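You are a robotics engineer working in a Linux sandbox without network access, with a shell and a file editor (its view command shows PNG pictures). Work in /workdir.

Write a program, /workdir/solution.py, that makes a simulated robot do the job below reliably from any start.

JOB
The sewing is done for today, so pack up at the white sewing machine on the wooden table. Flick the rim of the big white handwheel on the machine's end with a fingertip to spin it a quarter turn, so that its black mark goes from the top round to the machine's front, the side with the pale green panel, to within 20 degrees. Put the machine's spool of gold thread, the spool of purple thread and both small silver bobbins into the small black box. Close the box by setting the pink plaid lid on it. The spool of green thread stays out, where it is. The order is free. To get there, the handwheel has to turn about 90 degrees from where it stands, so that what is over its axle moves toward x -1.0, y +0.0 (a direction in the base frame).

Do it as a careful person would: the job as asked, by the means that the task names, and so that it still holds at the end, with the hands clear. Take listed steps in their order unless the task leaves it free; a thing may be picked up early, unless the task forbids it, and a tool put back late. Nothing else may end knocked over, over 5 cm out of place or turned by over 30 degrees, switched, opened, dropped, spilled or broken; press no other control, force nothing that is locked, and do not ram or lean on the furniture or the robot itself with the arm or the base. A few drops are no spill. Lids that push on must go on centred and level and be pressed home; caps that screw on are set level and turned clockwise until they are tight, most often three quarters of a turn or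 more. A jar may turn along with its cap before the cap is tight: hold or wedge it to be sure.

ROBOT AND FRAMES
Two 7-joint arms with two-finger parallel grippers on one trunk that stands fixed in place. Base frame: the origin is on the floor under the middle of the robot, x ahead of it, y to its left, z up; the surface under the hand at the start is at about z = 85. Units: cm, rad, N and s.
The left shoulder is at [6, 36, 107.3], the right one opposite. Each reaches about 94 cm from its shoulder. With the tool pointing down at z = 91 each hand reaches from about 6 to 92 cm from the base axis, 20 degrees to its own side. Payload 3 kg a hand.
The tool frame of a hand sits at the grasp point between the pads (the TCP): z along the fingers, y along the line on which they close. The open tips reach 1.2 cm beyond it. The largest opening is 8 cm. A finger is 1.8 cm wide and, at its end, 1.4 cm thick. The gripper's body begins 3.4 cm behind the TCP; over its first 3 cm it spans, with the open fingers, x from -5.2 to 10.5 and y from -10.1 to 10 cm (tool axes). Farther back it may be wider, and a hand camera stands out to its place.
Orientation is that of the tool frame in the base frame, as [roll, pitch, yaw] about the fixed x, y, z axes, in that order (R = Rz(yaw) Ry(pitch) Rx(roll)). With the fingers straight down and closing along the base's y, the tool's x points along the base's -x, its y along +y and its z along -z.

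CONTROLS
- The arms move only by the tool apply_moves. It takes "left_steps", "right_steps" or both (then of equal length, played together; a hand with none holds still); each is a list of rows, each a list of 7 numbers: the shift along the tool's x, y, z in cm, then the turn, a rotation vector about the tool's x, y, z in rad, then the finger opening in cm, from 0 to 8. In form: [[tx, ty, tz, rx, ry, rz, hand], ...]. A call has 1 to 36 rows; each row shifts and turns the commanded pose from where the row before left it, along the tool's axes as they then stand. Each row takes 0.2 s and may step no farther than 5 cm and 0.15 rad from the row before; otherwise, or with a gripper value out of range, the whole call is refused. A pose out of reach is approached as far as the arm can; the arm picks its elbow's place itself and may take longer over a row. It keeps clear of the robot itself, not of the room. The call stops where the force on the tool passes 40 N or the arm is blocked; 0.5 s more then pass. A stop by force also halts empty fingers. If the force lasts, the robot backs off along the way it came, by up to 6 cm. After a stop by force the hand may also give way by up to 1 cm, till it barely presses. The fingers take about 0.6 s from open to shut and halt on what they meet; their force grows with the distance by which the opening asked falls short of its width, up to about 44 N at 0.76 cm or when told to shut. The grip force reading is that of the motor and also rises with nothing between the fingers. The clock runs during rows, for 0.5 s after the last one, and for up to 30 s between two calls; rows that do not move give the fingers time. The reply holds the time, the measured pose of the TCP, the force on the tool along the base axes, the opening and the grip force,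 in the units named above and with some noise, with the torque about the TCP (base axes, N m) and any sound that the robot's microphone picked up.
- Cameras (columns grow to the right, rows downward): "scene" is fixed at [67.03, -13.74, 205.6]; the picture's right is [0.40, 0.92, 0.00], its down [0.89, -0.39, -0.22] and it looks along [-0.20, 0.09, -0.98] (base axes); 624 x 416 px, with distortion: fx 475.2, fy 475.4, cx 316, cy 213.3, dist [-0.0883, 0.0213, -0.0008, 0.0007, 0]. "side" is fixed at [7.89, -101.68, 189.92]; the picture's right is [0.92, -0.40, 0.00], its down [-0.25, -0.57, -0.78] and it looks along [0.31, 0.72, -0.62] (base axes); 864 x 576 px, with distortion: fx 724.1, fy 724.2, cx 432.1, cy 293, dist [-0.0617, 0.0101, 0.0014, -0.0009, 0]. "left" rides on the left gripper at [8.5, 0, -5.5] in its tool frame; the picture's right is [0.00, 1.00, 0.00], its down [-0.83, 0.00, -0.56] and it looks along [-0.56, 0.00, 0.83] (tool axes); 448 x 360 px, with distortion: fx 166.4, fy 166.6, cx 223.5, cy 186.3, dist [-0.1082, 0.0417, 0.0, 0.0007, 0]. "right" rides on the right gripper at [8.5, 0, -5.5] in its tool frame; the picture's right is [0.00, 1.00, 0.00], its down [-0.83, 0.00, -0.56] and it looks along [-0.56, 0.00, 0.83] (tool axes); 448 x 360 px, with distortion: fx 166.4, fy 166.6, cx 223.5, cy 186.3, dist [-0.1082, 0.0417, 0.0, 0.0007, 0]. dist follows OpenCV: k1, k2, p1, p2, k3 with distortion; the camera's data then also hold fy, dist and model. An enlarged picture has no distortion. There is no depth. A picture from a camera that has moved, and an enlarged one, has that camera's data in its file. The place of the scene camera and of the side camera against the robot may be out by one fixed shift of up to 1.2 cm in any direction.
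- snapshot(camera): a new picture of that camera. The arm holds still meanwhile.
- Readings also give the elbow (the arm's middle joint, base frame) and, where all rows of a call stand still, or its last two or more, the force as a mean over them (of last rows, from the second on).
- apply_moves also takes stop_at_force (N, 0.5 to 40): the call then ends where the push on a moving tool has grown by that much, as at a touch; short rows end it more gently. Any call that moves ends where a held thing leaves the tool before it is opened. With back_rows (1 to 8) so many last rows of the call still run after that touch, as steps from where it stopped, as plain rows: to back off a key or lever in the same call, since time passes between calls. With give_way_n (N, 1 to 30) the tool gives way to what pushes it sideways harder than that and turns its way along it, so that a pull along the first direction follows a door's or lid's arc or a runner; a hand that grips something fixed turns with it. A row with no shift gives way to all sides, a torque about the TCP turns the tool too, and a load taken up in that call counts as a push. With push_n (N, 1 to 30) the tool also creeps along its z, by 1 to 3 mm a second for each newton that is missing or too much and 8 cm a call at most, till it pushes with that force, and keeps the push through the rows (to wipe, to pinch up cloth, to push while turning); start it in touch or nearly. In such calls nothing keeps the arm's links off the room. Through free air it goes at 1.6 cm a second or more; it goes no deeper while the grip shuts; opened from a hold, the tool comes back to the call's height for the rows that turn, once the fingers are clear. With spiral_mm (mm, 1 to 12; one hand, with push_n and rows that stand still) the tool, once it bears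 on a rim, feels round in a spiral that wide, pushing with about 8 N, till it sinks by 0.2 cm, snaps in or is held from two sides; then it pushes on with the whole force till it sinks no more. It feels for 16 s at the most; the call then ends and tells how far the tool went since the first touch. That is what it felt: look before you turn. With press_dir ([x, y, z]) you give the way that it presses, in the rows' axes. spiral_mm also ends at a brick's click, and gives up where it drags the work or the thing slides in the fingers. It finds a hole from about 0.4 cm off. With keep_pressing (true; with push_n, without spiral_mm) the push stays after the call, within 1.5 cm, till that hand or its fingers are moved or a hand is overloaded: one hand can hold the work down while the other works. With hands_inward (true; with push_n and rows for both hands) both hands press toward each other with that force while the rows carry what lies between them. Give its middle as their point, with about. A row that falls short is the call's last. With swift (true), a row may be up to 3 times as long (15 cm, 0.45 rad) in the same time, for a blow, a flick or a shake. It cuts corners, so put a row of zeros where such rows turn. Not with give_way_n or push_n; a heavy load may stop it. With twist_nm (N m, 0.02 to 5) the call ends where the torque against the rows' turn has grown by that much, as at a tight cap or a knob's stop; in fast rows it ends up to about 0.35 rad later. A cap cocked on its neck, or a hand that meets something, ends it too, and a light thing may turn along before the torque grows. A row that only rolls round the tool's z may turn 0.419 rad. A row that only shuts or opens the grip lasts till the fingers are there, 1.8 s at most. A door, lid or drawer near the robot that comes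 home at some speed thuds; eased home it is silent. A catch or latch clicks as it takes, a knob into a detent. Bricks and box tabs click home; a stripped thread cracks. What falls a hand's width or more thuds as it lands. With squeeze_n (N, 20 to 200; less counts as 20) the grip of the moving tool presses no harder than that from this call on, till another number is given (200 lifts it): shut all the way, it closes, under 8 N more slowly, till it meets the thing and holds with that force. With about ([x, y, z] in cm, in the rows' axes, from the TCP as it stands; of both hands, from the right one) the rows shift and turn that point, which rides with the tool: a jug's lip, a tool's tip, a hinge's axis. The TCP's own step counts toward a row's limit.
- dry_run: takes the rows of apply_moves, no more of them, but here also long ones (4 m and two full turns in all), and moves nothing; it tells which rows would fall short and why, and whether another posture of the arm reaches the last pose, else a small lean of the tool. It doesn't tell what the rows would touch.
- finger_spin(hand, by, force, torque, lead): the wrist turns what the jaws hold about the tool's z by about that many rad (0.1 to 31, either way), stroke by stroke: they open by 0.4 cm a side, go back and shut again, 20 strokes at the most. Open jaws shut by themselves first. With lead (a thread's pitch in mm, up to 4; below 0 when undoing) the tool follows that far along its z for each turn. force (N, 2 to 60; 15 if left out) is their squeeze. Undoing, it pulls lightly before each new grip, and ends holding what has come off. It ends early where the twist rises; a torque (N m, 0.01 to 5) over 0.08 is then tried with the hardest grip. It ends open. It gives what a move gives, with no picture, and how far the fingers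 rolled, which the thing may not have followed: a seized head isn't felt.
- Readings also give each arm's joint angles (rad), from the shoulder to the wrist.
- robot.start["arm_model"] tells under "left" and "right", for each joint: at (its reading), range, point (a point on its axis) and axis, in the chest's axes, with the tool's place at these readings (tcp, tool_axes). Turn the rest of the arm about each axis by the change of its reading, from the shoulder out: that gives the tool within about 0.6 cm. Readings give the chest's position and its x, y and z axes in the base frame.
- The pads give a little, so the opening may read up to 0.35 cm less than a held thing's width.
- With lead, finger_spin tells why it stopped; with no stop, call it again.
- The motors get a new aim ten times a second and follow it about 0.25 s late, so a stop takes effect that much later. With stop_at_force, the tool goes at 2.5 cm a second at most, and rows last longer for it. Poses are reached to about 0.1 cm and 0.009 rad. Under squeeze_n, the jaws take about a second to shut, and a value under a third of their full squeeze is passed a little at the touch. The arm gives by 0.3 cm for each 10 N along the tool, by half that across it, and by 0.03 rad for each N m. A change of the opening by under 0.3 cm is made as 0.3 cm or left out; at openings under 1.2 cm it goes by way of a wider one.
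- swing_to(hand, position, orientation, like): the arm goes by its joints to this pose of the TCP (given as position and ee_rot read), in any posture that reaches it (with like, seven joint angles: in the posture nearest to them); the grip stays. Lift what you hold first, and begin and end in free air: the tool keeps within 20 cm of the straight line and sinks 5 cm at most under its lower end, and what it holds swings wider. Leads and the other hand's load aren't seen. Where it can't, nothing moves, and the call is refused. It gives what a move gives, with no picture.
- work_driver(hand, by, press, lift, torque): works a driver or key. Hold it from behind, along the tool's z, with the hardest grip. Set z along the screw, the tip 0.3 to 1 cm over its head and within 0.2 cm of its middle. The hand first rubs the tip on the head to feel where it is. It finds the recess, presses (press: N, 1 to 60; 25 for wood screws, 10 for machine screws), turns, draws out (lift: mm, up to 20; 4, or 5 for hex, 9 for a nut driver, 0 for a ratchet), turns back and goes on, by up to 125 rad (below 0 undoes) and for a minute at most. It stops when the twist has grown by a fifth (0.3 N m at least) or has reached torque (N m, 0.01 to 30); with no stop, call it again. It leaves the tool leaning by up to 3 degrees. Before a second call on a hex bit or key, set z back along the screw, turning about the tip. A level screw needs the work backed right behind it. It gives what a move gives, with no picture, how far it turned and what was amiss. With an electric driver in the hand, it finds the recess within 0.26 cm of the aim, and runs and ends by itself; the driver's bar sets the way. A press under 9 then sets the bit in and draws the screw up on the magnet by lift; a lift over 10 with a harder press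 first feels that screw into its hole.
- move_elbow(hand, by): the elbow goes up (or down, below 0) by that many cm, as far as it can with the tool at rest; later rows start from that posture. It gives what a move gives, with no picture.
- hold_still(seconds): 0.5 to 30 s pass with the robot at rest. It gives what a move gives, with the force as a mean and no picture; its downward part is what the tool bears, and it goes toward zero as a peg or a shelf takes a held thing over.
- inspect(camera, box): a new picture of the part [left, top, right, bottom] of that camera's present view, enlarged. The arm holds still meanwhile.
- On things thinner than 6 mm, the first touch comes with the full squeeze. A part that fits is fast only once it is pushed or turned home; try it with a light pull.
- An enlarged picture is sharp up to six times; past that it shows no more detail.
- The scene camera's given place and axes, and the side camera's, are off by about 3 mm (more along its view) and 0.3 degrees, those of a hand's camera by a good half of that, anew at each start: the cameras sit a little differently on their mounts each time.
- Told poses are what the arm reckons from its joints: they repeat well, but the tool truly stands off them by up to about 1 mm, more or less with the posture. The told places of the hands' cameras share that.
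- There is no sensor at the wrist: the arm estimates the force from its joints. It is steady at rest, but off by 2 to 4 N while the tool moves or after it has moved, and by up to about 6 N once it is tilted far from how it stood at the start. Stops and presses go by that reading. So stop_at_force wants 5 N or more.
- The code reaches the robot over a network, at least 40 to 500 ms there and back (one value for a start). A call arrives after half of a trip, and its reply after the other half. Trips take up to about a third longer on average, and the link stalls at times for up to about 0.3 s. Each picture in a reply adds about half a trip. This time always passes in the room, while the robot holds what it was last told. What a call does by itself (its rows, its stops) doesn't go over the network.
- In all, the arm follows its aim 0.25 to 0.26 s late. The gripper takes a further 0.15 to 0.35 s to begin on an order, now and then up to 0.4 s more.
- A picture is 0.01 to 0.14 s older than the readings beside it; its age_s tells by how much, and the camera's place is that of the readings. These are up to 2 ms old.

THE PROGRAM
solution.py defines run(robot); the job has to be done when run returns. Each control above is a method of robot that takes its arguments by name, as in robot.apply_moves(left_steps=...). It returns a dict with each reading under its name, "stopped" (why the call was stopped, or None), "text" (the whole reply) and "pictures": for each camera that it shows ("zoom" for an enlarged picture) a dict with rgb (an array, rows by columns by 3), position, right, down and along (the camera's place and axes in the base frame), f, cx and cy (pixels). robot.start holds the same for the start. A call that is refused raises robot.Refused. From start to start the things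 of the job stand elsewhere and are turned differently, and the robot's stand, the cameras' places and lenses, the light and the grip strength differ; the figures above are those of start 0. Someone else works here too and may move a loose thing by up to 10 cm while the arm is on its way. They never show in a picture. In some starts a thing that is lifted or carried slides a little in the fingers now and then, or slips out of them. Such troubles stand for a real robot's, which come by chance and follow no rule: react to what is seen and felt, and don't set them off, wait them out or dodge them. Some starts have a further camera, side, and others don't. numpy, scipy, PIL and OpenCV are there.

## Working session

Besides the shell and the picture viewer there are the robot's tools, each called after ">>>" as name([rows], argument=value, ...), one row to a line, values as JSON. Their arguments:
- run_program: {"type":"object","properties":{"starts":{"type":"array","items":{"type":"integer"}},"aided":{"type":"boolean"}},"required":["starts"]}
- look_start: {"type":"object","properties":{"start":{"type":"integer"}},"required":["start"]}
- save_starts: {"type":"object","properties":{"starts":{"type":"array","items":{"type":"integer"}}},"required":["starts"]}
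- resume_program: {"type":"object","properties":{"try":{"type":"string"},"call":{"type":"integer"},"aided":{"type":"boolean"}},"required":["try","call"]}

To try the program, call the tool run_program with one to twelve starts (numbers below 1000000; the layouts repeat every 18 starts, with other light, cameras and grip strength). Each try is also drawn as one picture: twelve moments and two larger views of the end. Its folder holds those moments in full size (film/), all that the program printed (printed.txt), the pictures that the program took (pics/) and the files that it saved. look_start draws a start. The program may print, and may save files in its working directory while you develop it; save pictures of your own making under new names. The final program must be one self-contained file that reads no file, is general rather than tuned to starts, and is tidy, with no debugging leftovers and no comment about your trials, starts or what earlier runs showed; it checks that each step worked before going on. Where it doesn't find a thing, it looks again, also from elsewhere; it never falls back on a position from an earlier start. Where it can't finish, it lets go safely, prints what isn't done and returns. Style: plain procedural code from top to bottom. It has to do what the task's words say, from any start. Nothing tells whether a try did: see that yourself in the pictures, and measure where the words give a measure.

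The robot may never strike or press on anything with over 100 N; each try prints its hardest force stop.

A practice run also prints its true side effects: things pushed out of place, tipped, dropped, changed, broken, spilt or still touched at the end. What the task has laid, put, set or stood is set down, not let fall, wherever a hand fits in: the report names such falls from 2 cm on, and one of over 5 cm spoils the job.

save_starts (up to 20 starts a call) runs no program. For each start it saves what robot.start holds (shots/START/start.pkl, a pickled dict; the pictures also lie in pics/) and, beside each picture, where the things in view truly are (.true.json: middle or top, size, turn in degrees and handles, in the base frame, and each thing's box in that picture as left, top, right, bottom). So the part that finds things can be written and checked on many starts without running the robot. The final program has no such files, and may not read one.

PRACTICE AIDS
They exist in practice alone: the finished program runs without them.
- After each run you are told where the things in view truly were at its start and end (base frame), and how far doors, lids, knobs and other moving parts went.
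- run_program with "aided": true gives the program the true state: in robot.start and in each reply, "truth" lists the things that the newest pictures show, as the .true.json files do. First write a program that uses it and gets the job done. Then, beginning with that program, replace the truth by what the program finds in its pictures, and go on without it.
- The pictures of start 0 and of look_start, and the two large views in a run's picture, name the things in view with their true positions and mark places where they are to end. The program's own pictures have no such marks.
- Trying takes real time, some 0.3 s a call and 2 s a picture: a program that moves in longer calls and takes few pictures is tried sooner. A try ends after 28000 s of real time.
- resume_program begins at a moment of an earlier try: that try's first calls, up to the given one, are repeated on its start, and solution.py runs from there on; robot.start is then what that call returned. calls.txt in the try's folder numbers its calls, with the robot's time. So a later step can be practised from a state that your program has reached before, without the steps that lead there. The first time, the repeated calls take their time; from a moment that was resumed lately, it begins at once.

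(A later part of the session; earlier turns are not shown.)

>>> run_program(starts=[21,22,23,24,26,31], aided=true)

```text
start 21: the program ran to its end; ended at 286 s after 218 calls; force stops 0; side effects: none; picture: runs/019_start21/film.png
truly, at the start (base frame, cm): handwheel middle [69.0, -3.1, 109.0], turned to -0.0 degrees (shut 0.0, open 360.0); bobbin middle [51.9, 2.5, 85.6], turned 18.0 degrees; black pin box middle [36.0, -6.3, 87.6], turned 115.0 degrees; bobbin middle [45.0, -2.4, 85.6], turned 76.0 degrees; gold topstitching thread middle [71.5, 5.0, 116.6], turned -90.0 degrees; thread spool middle [27.4, -8.1, 87.1], turned -52.0 degrees; plaid box lid middle [24.8, 8.1, 86.2], turned 166.0 degrees; stitch dial middle [58.5, 6.7, 107.2], turned to -40.0 degrees (shut -40.0, open 40.0)
truly, at the end (base frame, cm): handwheel middle [69.0, -3.1, 109.0], turned to 92.6 degrees (shut 0.0, open 360.0); bobbin middle [36.5, -9.8, 86.0], turned 33.0 degrees; black pin box middle [36.3, -6.5, 87.6], turned 114.0 degrees; bobbin middle [38.7, -8.8, 86.0], turned 70.0 degrees; gold topstitching thread middle [37.7, -6.6, 87.5], turned -5.0 degrees; thread spool middle [34.7, -6.2, 87.5], turned -42.0 degrees; plaid box lid middle [36.2, -6.5, 89.6], turned -65.0 degrees
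truly, parts that move: handwheel turns from 0 (shut) to 360 (open) degrees: -0 at the start, -0 to 102.2 on the way, 92.6 at the end; stitch dial turns from -40 (shut) to 40 (open) degrees: -40 at the start, -40 to -40 on the way, -40 at the end; presser foot lever turns from 0 (shut) to 45 (open) degrees: 0 at the start, 0 to 0 on the way, 0 at the end; start and stop key slides from 0 (shut) to 2 (open) mm: -0 at the start, -0 to -0 on the way, -0 at the end; sewing machine power key slides from 0 (shut) to 2 (open) mm: -0 at the start, -0 to -0 on the way, -0 at the end; iron heat dial turns from 0 (shut) to 270 (open) degrees: 0 at the start, 0 to 0 on the way, 0 at the end
   SEARCH t 3.2
WHEEL -0.0 depth 0.20
WHEEL 102.2 depth 0.20
WHEEL 92.6 depth 0.20
   gripped yaw -1.0 lean 0.30 l gold rel [ 0.5 -0.   1.6] tilt 0 w 2.57 z 118.3 t 160.1  
   MOVED lid [24.8  8.1 85. ] [28.8 13.6 85. ] tilt 0 yaw 166.0 162.0 t 221.6 tcp z 91.0
   MOVED lid [28.8 13.6 85. ] [30.3 15.6 85. ] tilt 0 yaw 162.0 163.0 t 231.6 tcp z 99.0
   lid width 6.75
   set aside r lid rel [ 0.  -0.   1.2] tilt 0 w 6.79 z 87.4 t 249.5 stopped in row 6 (right hand): the force on the tool changed by as muc 
   lid width 6.75
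   seat r lid rel [-0.   0.   1.2] tilt 0 w 6.79 z 90.8 t 277.9  on box [0.04 0.09 4.6 ] boxtilt 0 dyaw 0
LID [ 0.2 -0.1  4.6] 0 err [ 0.1  -0.12  0.  ]
DONE {'bobbin': True, 'gold': True, 'purple': True, 'lid': np.True_} [('bobbin', [-3.0, 1.1, 0.4], 0), ('bobbin', [-2.9, -1.3, 0.4], 0), ('spool', [-0.6, -1.3, 0.4], 0), ('spool', [0.9, 1.3, 0.4], 0)]

start 22: the program ran to its end; ended at 280 s after 180 calls; force stops 0; side effects: none; picture: runs/019_start22/film.png
truly, at the start (base frame, cm): handwheel middle [69.0, 1.9, 109.0], turned to -0.0 degrees (shut 0.0, open 360.0); bobbin middle [55.5, 8.6, 85.6], turned 166.0 degrees; black pin box middle [23.8, -8.8, 87.6], turned -152.0 degrees; bobbin middle [31.3, 24.9, 85.6], turned 1.0 degrees; gold topstitching thread middle [71.5, 10.0, 116.6], turned -90.0 degrees; thread spool middle [31.7, -19.3, 87.1], turned -65.0 degrees; plaid box lid middle [25.1, 6.0, 86.2], turned -4.0 degrees; stitch dial middle [58.5, 11.7, 107.2], turned to -40.0 degrees (shut -40.0, open 40.0)
truly, at the end (base frame, cm): handwheel middle [69.0, 1.9, 109.0], turned to 91.2 degrees (shut 0.0, open 360.0); bobbin middle [55.5, 8.6, 85.6], turned 166.0 degrees; black pin box middle [23.8, -8.8, 87.6], turned -152.0 degrees; bobbin middle [39.0, 25.9, 85.6], turned 2.0 degrees; gold topstitching thread middle [71.5, 10.0, 116.6], turned -90.0 degrees; thread spool middle [31.7, -19.3, 87.1], turned -65.0 degrees; plaid box lid middle [25.1, 6.0, 86.2], turned -4.0 degrees; stitch dial middle [58.5, 11.7, 107.2], turned to -40.0 degrees (shut -40.0, open 40.0); presser foot lever middle [62.0, 29.9, 103.2], turned to 0.0 degrees (shut 0.0, open 45.0); start and stop key middle [61.4, 37.0, 104.0], slid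 to -0.0 (shut 0.0, open 0.2); denim offcut middle [43.0, 36.0, 85.1], its own corners [[35.6, 41.5, 85.1], [36.4, 29.5, 85.1], [50.4, 30.5, 85.1], [49.6, 42.5, 85.1]], 100% lying open; sewing machine power key middle [59.3, 14.5, 92.5], slid to -0.0 (shut 0.0, open 0.2); sewing machine middle [67.9, 22.4, 102.2], turned -90.0 degrees
truly, parts that move: handwheel turns from 0 (shut) to 360 (open) degrees: -0 at the start, -0 to 101.3 on the way, 91.2 at the end; stitch dial turns from -40 (shut) to 40 (open) degrees: -40 at the start, -40 to -40 on the way, -40 at the end; presser foot lever turns from 0 (shut) to 45 (open) degrees: 0 at the start, 0 to 0 on the way, 0 at the end; start and stop key slides from 0 (shut) to 2 (open) mm: -0 at the start, -0 to -0 on the way, -0 at the end; sewing machine power key slides from 0 (shut) to 2 (open) mm: -0 at the start, -0 to -0 on the way, -0 at the end
.   0.   0.] 
   MOVE FAILED left 236.8 [12.82 29.95 42.87  0.06 -0.   -0.  ] [25.1  6.  99.  -0.1  0.   0. ] 
   MOVE FAILED right 239.2 [  0.94  65.91 -25.62   0.    -0.     0.  ] [ 38. -40. 142.   0.   0.   0.] 
   MOVE FAILED left 240.4 [12.82 29.95 42.87  0.06 -0.   -0.  ] [25.1  6.  99.  -0.1  0.   0. ] 
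   MOVE FAILED right 243.0 [  0.94  65.91 -25.62   0.    -0.     0.  ] [ 38. -40. 142.   0.   0.   0.] 
   MOVE FAILED left 244.1 [12.82 29.95 42.87  0.06 -0.   -0.  ] [25.1  6.  99.  -0.1  0.   0. ] 
   MOVE FAILED right 246.6 [  0.94  65.91 -25.62   0.    -0.     0.  ] [ 38. -40. 142.   0.   0.   0.] 
   MOVE FAILED left 247.8 [12.82 29.95 42.87  0.06 -0.   -0.  ] [25.1  6.  99.  -0.1  0.   0. ] 
   MOVE FAILED right 250.2 [  0.93  65.91 -25.62   0.    -0.     0.  ] [ 38. -40. 142.   0.   0.   0.] 
   MOVE FAILED left 251.4 [12.82 29.95 42.87  0.06 -0.   -0.  ] [25.1  6.  99.  -0.1  0.   0. ] 
   MOVE FAILED right 253.9 [  0.93  65.91 -25.62   0.    -0.     0.  ] [ 38. -40. 142.   0.   0.   0.] 
   MOVE FAILED left 255.0 [12.82 29.95 42.87  0.06 -0.   -0.  ] [25.1  6.  99.  -0.1  0.   0. ] 
   MOVE FAILED right 257.5 [  0.94  65.91 -25.62   0.    -0.     0.  ] [ 38. -40. 142.   0.   0.   0.] 
   MOVE FAILED left 258.7 [12.82 29.95 42.87  0.06 -0.   -0.  ] [25.1  6.  99.  -0.1  0.   0. ] 
   MOVE FAILED right 261.2 [  0.94  65.91 -25.62   0.    -0.     0.  ] [ 38. -40. 142.   0.   0.   0.] 
   MOVE FAILED left 262.3 [12.82 29.95 42.87  0.06 -0.   -0.  ] [25.1  6.  99.  -0.1  0.   0. ] 
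   MOVE FAILED right 264.9 [  0.94  65.91 -25.62   0.    -0.     0.  ] [ 38. -40. 142.   0.   0.   0.] 
   MOVE FAILED left 266.0 [12.82 29.95 42.87  0.06 -0.   -0.  ] [25.1  6.  99.  -0.1  0.   0. ] 
   MOVE FAILED right 268.5 [  0.94  65.91 -25.62   0.    -0.     0.  ] [ 38. -40. 142.   0.   0.   0.] 
   MOVE FAILED left 269.6 [12.82 29.95 42.87  0.06 -0.   -0.  ] [25.1  6.  99.  -0.1  0.   0. ] 
   MOVE FAILED right 272.1 [  0.94  65.91 -25.62   0.    -0.     0.  ] [ 38. -40. 142.   0.   0.   0.] 
   MOVE FAILED left 273.2 [12.82 29.95 42.87  0.06 -0.   -0.  ] [25.1  6.  99.  -0.1  0.   0. ] 
   MOVE FAILED right 275.7 [  0.94  65.91 -25.62   0.    -0.     0.  ] [ 38. -40. 142.   0.   0.   0.] 
   MOVE FAILED left 276.9 [12.82 29.95 42.87  0.06 -0.   -0.  ] [25.1  6.  99.  -0.1  0.   0. ] 
   MOVE FAILED right 280.3 [  0.93  65.91 -25.62   0.    -0.     0.  ] [ 38. -40. 142.   0.   0.   0.] 
DONE {'bobbin': False, 'gold': False, 'purple': False, 'lid': False} None

start 23: the program ran to its end; ended at 354 s after 220 calls; force stops 0; side effects: none; picture: runs/019_start23/film.png
truly, at the start (base frame, cm): handwheel middle [69.0, 6.9, 109.0], turned to -0.0 degrees (shut 0.0, open 360.0); bobbin middle [27.9, 19.7, 85.6], turned -94.0 degrees; black pin box middle [22.0, -5.4, 87.6], turned -95.0 degrees; bobbin middle [55.3, 12.2, 85.6], turned 40.0 degrees; gold topstitching thread middle [71.5, 15.0, 116.6], turned -90.0 degrees; thread spool middle [39.5, -4.7, 87.1], turned -160.0 degrees; plaid box lid middle [38.1, 12.6, 86.2], turned 171.0 degrees; stitch dial middle [58.5, 16.7, 107.2], turned to -40.0 degrees (shut -40.0, open 40.0); presser foot lever middle [62.0, 34.9, 103.2], turned to 0.0 degrees (shut 0.0, open 45.0)
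truly, at the end (base frame, cm): handwheel middle [69.0, 6.9, 109.0], turned to 89.1 degrees (shut 0.0, open 360.0); bobbin middle [20.4, -8.0, 86.0], turned -105.0 degrees; black pin box middle [21.8, -5.1, 87.6], turned -96.0 degrees; bobbin middle [22.6, -8.2, 86.0], turned 39.0 degrees; gold topstitching thread middle [23.0, -5.8, 87.5], turned -21.0 degrees; thread spool middle [20.7, -4.1, 87.5], turned -166.0 degrees; plaid box lid middle [21.7, -5.1, 89.6], turned 85.0 degrees; stitch dial middle [58.5, 16.7, 107.2], turned to -40.0 degrees (shut -40.0, open 40.0)
truly, parts that move: handwheel turns from 0 (shut) to 360 (open) degrees: -0 at the start, -0 to 89.1 on the way, 89.1 at the end; stitch dial turns from -40 (shut) to 40 (open) degrees: -40 at the start, -40 to -40 on the way, -40 at the end; presser foot lever turns from 0 (shut) to 45 (open) degrees: 0 at the start, 0 to 0 on the way, 0 at the end; start and stop key slides from 0 (shut) to 2 (open) mm: -0 at the start, -0 to -0 on the way, -0 at the end; iron heat dial turns from 0 (shut) to 270 (open) degrees: 0 at the start, 0 to 0 on the way, 0 at the end; sewing machine power key slides from 0 (shut) to 2 (open) mm: -0 at the start, -0 to -0 on the way, -0 at the end
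   SEARCH t 4.9
WHEEL -0.0 depth 0.16
WHEEL 89.1 depth 0.16
   gripped yaw 0.0 lean 0.30 l bobbin rel [-0.1  0.1  1.1] tilt 0 w 1.96 z 86.6 t 129.9  
   gripped yaw -1.3 lean 0.20 l gold rel [0.4 0.  1.8] tilt 0 w 2.48 z 118.5 t 211.0  
   lid width 6.62
   lid width 6.64
   lid width 6.64
   lid width 6.62
   take failed l lid rel [-0.   0.   1.1] tilt 0 w 6.62 z 87.2 t 311.7  
   lid width 6.8
   seat l lid rel [ 0.  -0.   1.1] tilt 0 w 6.76 z 90.7 t 344.7  on box [ 0.01 -0.1   4.6 ] boxtilt 0 dyaw 1
LID [-0.3  0.2  4.6] 0 err [ 0.06 -0.07  0.  ]
DONE {'bobbin': True, 'gold': True, 'purple': True, 'lid': np.True_} [('bobbin', [3.0, -1.1, 0.4], 0), ('bobbin', [3.0, 1.2, 0.4], 0), ('spool', [0.6, 1.3, 0.4], 0), ('spool', [-0.9, -1.2, 0.4], 0)]

start 24: the program ran to its end; ended at 361 s after 208 calls; force stops 0; side effects: none; picture: runs/019_start24/film.png
truly, at the start (base frame, cm): handwheel middle [74.0, 16.9, 109.0], turned to -0.0 degrees (shut 0.0, open 360.0); bobbin middle [43.5, 31.7, 85.6], turned 113.0 degrees; black pin box middle [34.1, 12.9, 87.6], turned 45.0 degrees; bobbin middle [51.2, 21.5, 85.6], turned -21.0 degrees; gold topstitching thread middle [76.5, 25.0, 116.6], turned -90.0 degrees; thread spool middle [41.7, -23.0, 87.1], turned 63.0 degrees; plaid box lid middle [32.3, 30.3, 86.2], turned -44.0 degrees; stitch dial middle [63.5, 26.7, 107.2], turned to -40.0 degrees (shut -40.0, open 40.0)
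truly, at the end (base frame, cm): handwheel middle [74.0, 16.9, 109.0], turned to 98.6 degrees (shut 0.0, open 360.0); bobbin middle [37.2, 14.5, 86.0], turned 72.0 degrees; black pin box middle [34.3, 13.3, 87.6], turned 45.0 degrees; bobbin middle [35.0, 16.5, 86.0], turned -34.0 degrees; gold topstitching thread middle [35.7, 12.7, 87.5], turned -91.0 degrees; thread spool middle [32.9, 13.4, 87.5], turned 61.0 degrees; plaid box lid middle [34.3, 13.3, 89.6], turned 45.0 degrees; stitch dial middle [63.5, 26.7, 107.2], turned to -40.0 degrees (shut -40.0, open 40.0)
truly, parts that move: handwheel turns from 0 (shut) to 360 (open) degrees: -0 at the start, -0 to 98.6 on the way, 98.6 at the end; stitch dial turns from -40 (shut) to 40 (open) degrees: -40 at the start, -40 to -40 on the way, -40 at the end; presser foot lever turns from 0 (shut) to 45 (open) degrees: 0 at the start, 0 to 0 on the way, 0 at the end; iron heat dial turns from 0 (shut) to 270 (open) degrees: 0 at the start, 0 to 0 on the way, 0 at the end; sewing machine power key slides from 0 (shut) to 2 (open) mm: -0 at the start, -0 to -0 on the way, -0 at the end
   SEARCH t 5.0
WHEEL -0.0 depth 0.10
WHEEL 98.6 depth 0.10
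   at box l bobbin rel [ 0.  -0.   1.2] tilt 0 w 1.92 z 103.0 t 132.2  
   gripped yaw -0.8 lean 0.20 l gold rel [0.3 0.  1.7] tilt 0 w 2.48 z 118.4 t 197.3  
   down l gold rel [-0.1  0.   2.2] tilt 1 w 2.46 z 89.7 t 235.2 stopped in row 13 (left hand): the force on the tool changed by as muc 
   down l purple rel [0.1 0.  2.3] tilt 0 w 2.46 z 89.8 t 269.5 stopped in row 13 (left hand): the force on the tool changed by as muc 
   lid width 6.57
   lid width 6.78
   gripped yaw -0.8 lean 0.35 l lid rel [-0.4  0.   1. ] tilt 0 w 6.78 z 87.2 t 297.5  
   lid width 6.78
   over l lid rel [-0.1  0.   1.5] tilt 7 w 6.79 z 94.3 t 341.2  on box [0.43 0.56 7.8 ] boxtilt 0 dyaw 0
   seat l lid rel [-0.1 -0.   1.6] tilt 0 w 6.75 z 91.2 t 349.9  on box [0.  0.  4.6] boxtilt 0 dyaw 0
LID [0.1 0.4 4.6] 0 err [-0.02 -0.07 -0.  ]
DONE {'bobbin': True, 'gold': True, 'purple': True, 'lid': np.True_} [('bobbin', [2.9, -1.1, 0.4], 0), ('bobbin', [2.8, 1.8, 0.4], 0), ('spool', [0.6, -1.3, 0.4], 0), ('spool', [-0.8, 1.1, 0.4], 0)]

start 26: the program ran to its end; ended at 324 s after 198 calls; force stops 0; side effects: none; picture: runs/019_start26/film.png
truly, at the start (base frame, cm): handwheel middle [69.0, 1.9, 109.0], turned to -0.0 degrees (shut 0.0, open 360.0); bobbin middle [39.8, 26.7, 85.6], turned 76.0 degrees; black pin box middle [40.9, -1.1, 87.6], turned 77.0 degrees; bobbin middle [35.8, 22.5, 85.6], turned 90.0 degrees; gold topstitching thread middle [71.5, 10.0, 116.6], turned -90.0 degrees; thread spool middle [30.0, -10.8, 87.1], turned -76.0 degrees; plaid box lid middle [26.3, 9.4, 86.2], turned -160.0 degrees; stitch dial middle [58.5, 11.7, 107.2], turned to -40.0 degrees (shut -40.0, open 40.0); presser foot lever middle [62.0, 29.9, 103.2], turned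 to 0.0 degrees (shut 0.0, open 45.0); start and stop key middle [61.4, 37.0, 104.0], slid to -0.0 (shut 0.0, open 0.2)
truly, at the end (base frame, cm): handwheel middle [69.0, 1.9, 109.0], turned to 93.2 degrees (shut 0.0, open 360.0); bobbin middle [43.0, 0.9, 86.0], turned 70.0 degrees; black pin box middle [41.2, -1.7, 87.6], turned 76.0 degrees; bobbin middle [40.6, 1.5, 86.0], turned 79.0 degrees; gold topstitching thread middle [40.1, -0.8, 87.5], turned -55.0 degrees; thread spool middle [42.0, -2.7, 87.5], turned -73.0 degrees; plaid box lid middle [41.2, -1.8, 89.6], turned -104.0 degrees; start and stop key middle [61.4, 37.0, 104.0], slid to -0.0 (shut 0.0, open 0.2)
truly, parts that move: handwheel turns from 0 (shut) to 360 (open) degrees: -0 at the start, -0 to 93.2 on the way, 93.2 at the end; stitch dial turns from -40 (shut) to 40 (open) degrees: -40 at the start, -40 to -40 on the way, -40 at the end; presser foot lever turns from 0 (shut) to 45 (open) degrees: 0 at the start, 0 to 0 on the way, 0 at the end; start and stop key slides from 0 (shut) to 2 (open) mm: -0 at the start, -0 to -0 on the way, -0 at the end; sewing machine power key slides from 0 (shut) to 2 (open) mm: -0 at the start, -0 to -0 on the way, -0 at the end; iron heat dial turns from 0 (shut) to 270 (open) degrees: 0 at the start, 0 to 0 on the way, 0 at the end; presser foot slides from 0 (shut) to 10 (open) mm: 0 at the start, 0 to 0 on the way, 0 at the end
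   SEARCH t 4.2
WHEEL -0.0 depth 0.08
WHEEL 93.2 depth 0.08
   MOVED bobbin [35.8 22.5 85. ] [39.8 26.7 85. ] tilt 0 yaw 90.0 76.0 t 79.1 tcp z 90.0
   MOVED bobbin [39.8 26.7 85. ] [30.5 25.8 85. ] tilt 0 yaw 76.0 92.0 t 115.6 tcp z 99.0
   gripped yaw -1.0 lean 0.20 l gold rel [ 0.3 -0.   1.8] tilt 0 w 2.56 z 118.4 t 200.7  
   set aside l gold rel [ 0.4 -0.   1.8] tilt 0 w 2.52 z 89.0 t 210.9 stopped in row 6 (left hand): the force on the tool changed by as much 
   spot purple [-1.  -1.2  0.  89.6] margin 0.16
   MOVE FAILED left 278.4 [ 0.71 -2.55 -1.5  -0.01  0.01 -0.01] [ 38.  36. 142.   0.   0.   0.] stopped in row 17 (left hand): the arm was blocked; the commanded pose is now th
   lid width 6.8
   over r lid rel [-0.1  0.   1.7] tilt 7 w 6.77 z 94.4 t 306.2  on box [0.39 0.51 7.7 ] boxtilt 0 dyaw 0
   seat r lid rel [-0.1 -0.   1.8] tilt 0 w 6.77 z 91.4 t 314.5  on box [-0.1  -0.02  4.6 ] boxtilt 0 dyaw 0
LID [ 0.3 -0.4  4.6] 0 err [-0.04 -0.02 -0.01]
DONE {'bobbin': True, 'gold': True, 'purple': True, 'lid': np.True_} [('bobbin', [3.0, -1.2, 0.4], 0), ('bobbin', [3.0, 1.3, 0.4], 0), ('spool', [0.6, 1.2, 0.4], 0), ('spool', [-0.8, -1.1, 0.4], 0)]

start 31: the program ran to its end; ended at 386 s after 277 calls; force stops 0; side effects: none; picture: runs/019_start31/film.png
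truly, at the start (base frame, cm): handwheel middle [79.0, 1.9, 109.0], turned to -0.0 degrees (shut 0.0, open 360.0); bobbin middle [49.1, -4.2, 85.6], turned -4.0 degrees; black pin box middle [36.5, -12.4, 87.6], turned -42.0 degrees; bobbin middle [42.3, 19.7, 85.6], turned -105.0 degrees; gold topstitching thread middle [81.5, 10.0, 116.6], turned -90.0 degrees; thread spool middle [34.7, -3.7, 87.1], turned 27.0 degrees; plaid box lid middle [32.6, 10.0, 86.2], turned 75.0 degrees; stitch dial middle [68.5, 11.7, 107.2], turned to -40.0 degrees (shut -40.0, open 40.0); presser foot lever middle [72.0, 29.9, 103.2], turned to 0.0 degrees (shut 0.0, open 45.0)
truly, at the end (base frame, cm): handwheel middle [79.0, 1.9, 109.0], turned to 89.1 degrees (shut 0.0, open 360.0); bobbin middle [39.5, -13.2, 86.0], turned -28.0 degrees; black pin box middle [36.3, -12.4, 87.6], turned -42.0 degrees; bobbin middle [37.7, -15.2, 86.0], turned -51.0 degrees; gold topstitching thread middle [37.5, -11.7, 87.5], turned -42.0 degrees; thread spool middle [34.8, -12.5, 87.5], turned 3.0 degrees; plaid box lid middle [36.3, -12.3, 89.6], turned 138.0 degrees
truly, parts that move: handwheel turns from 0 (shut) to 360 (open) degrees: -0 at the start, -0 to 89.1 on the way, 89.1 at the end; stitch dial turns from -40 (shut) to 40 (open) degrees: -40 at the start, -40 to -40 on the way, -40 at the end; presser foot lever turns from 0 (shut) to 45 (open) degrees: 0 at the start, 0 to 0 on the way, 0 at the end; iron heat dial turns from 0 (shut) to 270 (open) degrees: 0 at the start, 0 to 0 on the way, 0 at the end
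   SEARCH t 3.2
WHEEL -0.0 depth 0.06
WHEEL 89.1 depth 0.06
   gripped yaw -3.1 lean 0.55 l gold rel [-0.8 -0.   1.3] tilt 0 w 2.56 z 118.1 t 181.7  
   down l purple rel [ 0.1 -0.   2.4] tilt 1 w 2.46 z 89.9 t 238.1 stopped in row 13 (left hand): the force on the tool changed by as muc 
   lid width 6.68
   level r lid rel [ 0.  -0.   2.4] tilt 0 w 6.54 z 92.0 t 278.5  on box [-0.07  0.07  4.6 ] boxtilt 0 dyaw 0
   seat r lid rel [0.  0.  2.4] tilt 0 w 6.82 z 92.0 t 279.7 stopped in row 3 (right hand): the force on the tool changed by as muc on box [-0.13  0.15  4.6 ] boxtilt 0 dyaw 0
   MOVED box [ 36.4 -12.3  85. ] [ 37.  -12.1  85. ] tilt 0 yaw -43.0 -42.0 t 282.4 tcp z 103.0
   SEARCH t 285.5
   found [('box', [37.0, -12.1, 85.0], 0), ('lid', [37.0, -12.3, 88.4], 0)]
   lid width 6.67
   set aside l lid rel [-0.  -0.   1.2] tilt 0 w 6.69 z 87.4 t 321.1 stopped in row 5 (left hand): the force on the tool changed by as much 
   lid width 6.79
   MOVE FAILED left 336.1 [ 0.03  0.03  0.08  0.    0.   -0.  ] [43.   1.9 99.  -0.7  0.   0. ] stopped in row 2 (left hand): the held thing left the tool; the commanded pose i
   lifted l lid rel [ 0.1 -0.4 12.9] tilt 0 w 6.65 z 99.1 t 336.1 stopped in row 2 (left hand): the held thing left the tool; the comman 
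   take failed l lid rel [ 0.1 -0.4 12.9] tilt 0 w 6.65 z 99.1 t 336.1 stopped in row 2 (left hand): the held thing left the tool; the comman 
   SEARCH t 338.5
   found [('box', [36.9, -12.3, 85.0], 0), ('lid', [42.7, 1.7, 85.0], 0)]
   lid width 6.71
   seat r lid rel [ 0.1 -0.   1.2] tilt 0 w 6.79 z 90.8 t 378.5  on box [-0.07  0.07  4.6 ] boxtilt 0 dyaw 0
LID [-0.6  0.   4.6] 0 err [-0.08  0.1  -0.01]
DONE {'bobbin': True, 'gold': True, 'purple': True, 'lid': np.True_} [('bobbin', [3.0, 1.5, 0.4], 0), ('bobbin', [2.9, -1.1, 0.4], 0), ('spool', [0.4, 1.3, 0.4], 0), ('spool', [-1.0, -1.1, 0.4], 0)]
```

```bash
cd /workdir && cat dev/p1_motion.py
```

```text
"""Pack up at the sewing machine: flick the handwheel, box the spools and bobbins, put the lid on.

Lengths are in cm and angles in rad. A pose of a hand is [x, y, z, yaw, lean_x, lean_y]: the fingers
point down, turned by yaw (0: the camera is on the robot's side), and the fingertips then lean
along the lean vector. Everything is found with the two hand cameras.
"""
import cv2
import numpy as np
from scipy import ndimage, optimize
from scipy.spatial.transform import Rotation

HANDS = ("left", "right")
UP = np.array([0.0, 0.0, 1.0])
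TABLE = 85.0
TIP = 1.2                       # the fingertips' reach beyond the TCP
HOVER = 99.0                    # TCP height for looking and for travel over the table

SIZE = {"box": np.array([8.8, 6.0, 5.2]), "lid": np.array([9.6, 6.8, 2.4]),
        "spool": np.array([2.6, 2.6, 4.2]), "bobbin": np.array([2.0, 2.0, 1.2])}
SPOOLS = ("gold", "purple", "green")
RIM = TABLE + SIZE["box"][2]
BOX_FLOOR = TABLE + 0.4
BOX_INSIDE = np.array([4.1, 2.7])
SEATED_LID = RIM + 0.6 - SIZE["lid"][2]

# The machine's front faces -x. Its parts are given from the middle of the handwheel.
WHEEL_RADIUS, WHEEL_HALF_WIDTH, WHEEL_HEIGHT = 3.5, 0.9, 24.0
SPOOL_PIN = np.array([2.5, 8.1, 5.5])
MACHINE_PARTS = [([-9.7, 1.0, -24], [7.6, 40.2, 5.5]), ([-12.0, 7.3, -4.5], [-9.7, 12.3, 1.0]),
                 ([-11.3, 26.0, -11], [-9.7, 38.0, 3.0]), ([1.8, 12.5, 5.5], [3.2, 31.0, 9.4]),
                 ([-3.4, 4.7, 5.5], [-2.6, 5.5, 6.6]), ([-3.5, -0.9, -3.5], [3.5, 1.0, 3.5])]

# A finger's half width and thickness at distances from its tip.
FINGER_FROM_TIP = [0.0, 1.0, 1.8, 2.5, 3.3, 4.6]
FINGER_THICKNESS = [1.36, 1.36, 1.42, 1.85, 2.43, 2.43]
FINGER_HALF_WIDTH = [0.92, 0.92, 0.92, 0.95, 1.03, 1.03]

job = {}


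# ---------------------------------------------------------------- geometry

def turn(vector):
    return Rotation.from_rotvec(np.array(vector, float)).as_matrix()


def wrap(angle, period=2 * np.pi):
    return (angle + period / 2) % period - period / 2


def heading(angle):
    return np.array([np.cos(angle), np.sin(angle)])


def make_pose(position, yaw=0.0, lean=(0.0, 0.0)):
    return np.array([*position, yaw, *lean], float)


def shifted(pose, shift):
    return pose + np.r_[shift, 0, 0, 0]


def at_height(pose, z):
    return shifted(pose, UP * (z - pose[2]))


def lean_axes(lean):
    return turn([lean[1], -lean[0], 0])


def tool_axes(pose):
    return lean_axes(pose[4:]) @ turn(UP * pose[3]) @ np.diag([-1.0, 1.0, -1.0])


def size_of(kind):
    return SIZE["spool" if kind in SPOOLS else kind]


def grid(*values):
    return np.stack(np.meshgrid(*values, indexing="ij"), -1).reshape(-1, len(values))


# ---------------------------------------------------------------- moving the hands

def measured(hand):
    """The hand's pose by its last reading, with the yaw counted on from the one aimed at."""
    axes = Rotation.from_euler("xyz", job["reply"][hand + "_ee_rot"]).as_matrix()
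    along = axes[:, 2]
    lean = heading(np.arctan2(along[1], along[0])) * np.arctan2(np.hypot(*along[:2]), -along[2])
    level = lean_axes(lean).T @ axes
    near = job["aim"][hand][3]
    yaw = near + wrap(np.arctan2(-level[1, 0], -level[0, 0]) - near)
    return make_pose(job["reply"][hand + "_position"], yaw, lean)


def steps_between(start, goal, step, step_angle=0.13):
    angle = abs(goal[3] - start[3]) + np.linalg.norm(goal[4:] - start[4:])
    count = max(1, int(np.ceil(max(np.linalg.norm(goal[:3] - start[:3]) / step, angle / step_angle))))
    return list(np.linspace(start, goal, count + 1)[1:])


def move(hand, *goals, step=4.0, **options):
    """Take the hand in straight lines through the poses. True if it got there without a stop."""
    poses = [job["aim"][hand]]
    for goal in goals:
        poses += steps_between(poses[-1], goal, step)
    rows = []
    for before, after in zip(poses, poses[1:]):
        axes = tool_axes(before)
        twist = Rotation.from_matrix(axes.T @ tool_axes(after)).as_rotvec()
        rows.append([*(axes.T @ (after - before)[:3]).tolist(), *twist.tolist(), job["opening"][hand]])
    for first in range(0, len(rows), 36):
        job["reply"] = job["robot"].apply_moves(**{hand + "_steps": rows[first:first + 36]}, **options)
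        job["aim"][hand] = poses[min(first + 36, len(rows))]
        miss = measured(hand) - job["aim"][hand]
        if job["reply"]["stopped"] or np.linalg.norm(miss[:3]) > 0.6 or np.linalg.norm(miss[3:]) > 0.05:
            job["aim"][hand] = measured(hand)
            if "stop_at_force" not in options: print("   MOVE FAILED", hand, job["reply"]["time"], miss.round(2), goals[-1].round(1), (job["reply"]["stopped"] or "")[:80])
            return False
        job["aim"][hand] = job["aim"][hand] + 0.3 * miss
    return True


def feel_toward(hand, goal, force=7.0):
    """Move slowly and stop at a touch. True if nothing was touched."""
    return move(hand, goal, step=0.5, stop_at_force=force)


def rise(hand, z=HOVER):
    return move(hand, at_height(job["aim"][hand], max(z, job["aim"][hand][2])))


def set_fingers(hand, opening, squeeze=20):
    """Drive the fingers to an opening and return the width that they reach."""
    job["opening"][hand] = float(opening)
    rows = [[0, 0, 0, 0, 0, 0, float(opening)]]
    job["reply"] = job["robot"].apply_moves(**{hand + "_steps": rows}, squeeze_n=squeeze)
    return grip_width(hand)


def grip_width(hand):
    return job["reply"][hand + "_grip_width"]


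# ---------------------------------------------------------------- reach and clearance

def arm_frames(hand, joints):
    """The TCP, the tool's axes, and a point on and the direction of each joint's axis."""
    model = job["arm_model"][hand]
    rotation, shift, points, axes = np.eye(3), job["chest"].copy(), [], []
    for point, axis, angle in zip(model["point"], model["axis"], np.subtract(joints, model["at"])):
        points.append(rotation @ point + shift)
        axes.append(rotation @ axis)
        joint = turn(axes[-1] * angle)
        rotation, shift = joint @ rotation, joint @ (shift - points[-1]) + points[-1]
    return (rotation @ model["tcp"] + shift, rotation @ np.transpose(model["tool_axes"]),
            np.array(points), np.array(axes))


def solve_arm(hand, pose, joints):
    """Joint angles near the given ones that reach the pose, or None."""
    low, high = np.transpose(job["arm_model"][hand]["range"])
    low, high = low + [0.1, 0.1, 0.1, 0.65, 0.1, 0.1, 0.1], high - 0.1
    joints, goal_axes = np.array(joints, float), tool_axes(pose)
    for _ in range(40):
        tcp, axes, points, directions = arm_frames(hand, joints)
        error = np.r_[(pose[:3] - tcp) / 30, Rotation.from_matrix(goal_axes @ axes.T).as_rotvec()]
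        if np.linalg.norm(error) < 0.004:
            return joints if low[6] + 0.05 < joints[6] < high[6] - 0.05 else None
        jacobian = np.vstack([np.cross(directions, tcp - points).T / 30, directions.T])
        weighted = np.array([1, 1, 1, 1, 1, 1, 6.0])[:, None] * jacobian.T
        change = weighted @ np.linalg.solve(jacobian @ weighted + 0.002 * np.eye(6), error)
        joints = np.clip(joints + change * min(1, 0.4 / np.abs(change).max()), low, high)
    return None


def finger_points(opening):
    """Points on the two fingers, in the tool frame."""
    return np.array([[x * half, side * (opening / 2 + out * thick), TIP - depth]
                     for depth, thick, half in zip(FINGER_FROM_TIP, FINGER_THICKNESS, FINGER_HALF_WIDTH)
                     for x in (-1, 0, 1) for side in (-1, 1) for out in (0, 1)])


def body_points():
    """Points on the gripper's body, its two cameras and the wrist, in the tool frame."""
    return np.vstack([grid(np.linspace(-2.6, 2.6, 4), np.linspace(-10.2, 10.2, 15), [-3.4]),
                      grid([-3.3, 3.3], np.linspace(-10.3, 10.3, 11), [-6, -9.5]),
                      grid([-5.2, -4], np.linspace(-4.6, 4.6, 7), [-3.4, -6, -9]),
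                      grid([7, 8.8, 10.5], [-2.2, 0, 2.2], [-4.0]), grid([11.4], [-2.2, 0, 2.2], [-6.2, -8.5]),
                      grid([-3.9, 0, 3.9], [-3.9, 0, 3.9], [-12, -16, -20])])


def distance_to_block(points, middle, yaw, half):
    outside = np.abs((points - middle) @ turn(UP * yaw)) - half
    return np.linalg.norm(np.maximum(outside, 0), axis=1) + np.minimum(outside.max(axis=1), 0)


def distance_to_machine(points):
    return np.min([distance_to_block(points, job["wheel"] + np.add(low, high) / 2, 0, np.subtract(high, low) / 2)
                   for low, high in MACHINE_PARTS], axis=0)


def distance_to_things(points, skip=None):
    distance = np.full(len(points), 99.0)
    for thing in job["things"]:
        if thing is not skip:
            half = size_of(thing["kind"]) / 2
            if thing.get("lying"):
                half = half[::-1]
            distance = np.minimum(distance, distance_to_block(points, thing["at"] + UP * half[2], thing["yaw"], half))
    return distance


def hand_clearance(pose, opening, skip=None):
    body = pose[:3] + body_points() @ tool_axes(pose).T
    points = np.vstack([body, pose[:3] + finger_points(opening) @ tool_axes(pose).T])
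    return min(distance_to_machine(points).min(), distance_to_things(points, skip).min(), body[:, 2].min() - TABLE)


def arm_clearance(hand, poses):
    """The least distance of wrist and forearm from the machine at these poses; -99 if one is out of reach."""
    joints, yaw, least = np.array(job["reply"][hand + "_joint angles"]), job["aim"][hand][3], 99.0
    for pose in poses:
        joints[6] += pose[3] - yaw
        joints, yaw = solve_arm(hand, pose, joints), pose[3]
        if joints is None:
            return -99.0
        _, axes, points, _ = arm_frames(hand, joints)
        forearm, wrist = np.linspace(points[3], points[4], 6), points[6] - np.outer([6, 12, 17], axes[:, 2])
        least = min(least, distance_to_machine(forearm).min() - 6.5, distance_to_machine(wrist).min() - 4.7)
    return least


def path_clearance(hand, goals, opening):
    poses = [job["aim"][hand]]
    for goal in goals:
        poses += steps_between(poses[-1], goal, 5.0, 0.3)
    return min(arm_clearance(hand, poses[1:]), *[hand_clearance(pose, opening) for pose in poses[1:]])


def plan_travel(hand, goal):
    """The poses of a clear way to the goal, or None."""
    start, opening = job["aim"][hand], job["opening"][hand]
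    needed = min(2.0, hand_clearance(start, opening) - 0.2, hand_clearance(goal, opening) - 0.2)
    best, best_clearance = None, min(0.5, needed)
    for height in (min(max(start[2], goal[2]), 122), 129):
        lifted, above = at_height(start, max(start[2], height)), at_height(goal, max(goal[2], height))
        middle = [min(job["wheel"][0] - 29, 48), np.clip((start[1] + goal[1]) / 2, -20, 15), height]
        for way in ([], [np.r_[above[:3], start[3:]]], [np.r_[lifted[:3], goal[3:]]],
                    [np.r_[middle, start[3:]], np.r_[middle, goal[3:]]]):
            poses = [start, lifted] + way + [above, goal]
            poses = [after for before, after in zip(poses, poses[1:]) if np.abs(after - before).max() > 0.02]
            clearance = path_clearance(hand, poses or [goal], opening)
            if clearance >= needed:
                return poses or [goal]
            if clearance > best_clearance:
                best, best_clearance = poses, clearance
    return best


def park_pose(hand):
    return make_pose([38, 36 if hand == "left" else -40, 142])


def travel(hand, goal):
    """Go to a pose by a clear way, with the other hand out of the way. True if it got there."""
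    other = HANDS[hand == "left"]
    if np.linalg.norm(job["aim"][other][:3] - park_pose(other)[:3]) > 1:
        park(other)
    way = plan_travel(hand, goal)
    return way is not None and move(hand, *way)


def park(hand):
    way = plan_travel(hand, park_pose(hand))
    return move(hand, *(way or [at_height(job["aim"][hand], 135), park_pose(hand)]))


def yaws_for(hand, yaw, period):
    """The yaws equal to this one by the period that lie in the wrist's range, nearest first."""
    low, high = (-4.4, 1.8) if hand == "left" else (-1.8, 4.4)
    yaws = [yaw + count * period for count in range(-40, 41) if low < yaw + count * period < high]
    return sorted(yaws, key=lambda option: abs(option - job["aim"][hand][3]))


def choose_way(hand, options, opening, skip=None, wanted=1.2):
    """Of several runs of poses, the first with the wanted clearance, or else the clearest that is safe."""
    best, best_clearance = None, 0.15
    for poses in options:
        clearance = min(hand_clearance(pose, opening, skip) for pose in poses)
        if clearance > best_clearance:
            clearance = min(clearance, arm_clearance(hand, poses))
        if clearance >= wanted:
            return poses
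        if clearance > best_clearance:
            best, best_clearance = poses, clearance + 0.1
    return best


def hands_for(*places):
    """The hands, with the one first that reaches these places most easily."""
    def strain(hand):
        shoulder = job["chest"] + job["arm_model"][hand]["point"][0]
        return max(abs(np.linalg.norm((place - shoulder)[:2]) - 52) - 0.004 * place[1] * shoulder[1]
                   for place in places)
    return sorted(HANDS, key=strain)
```

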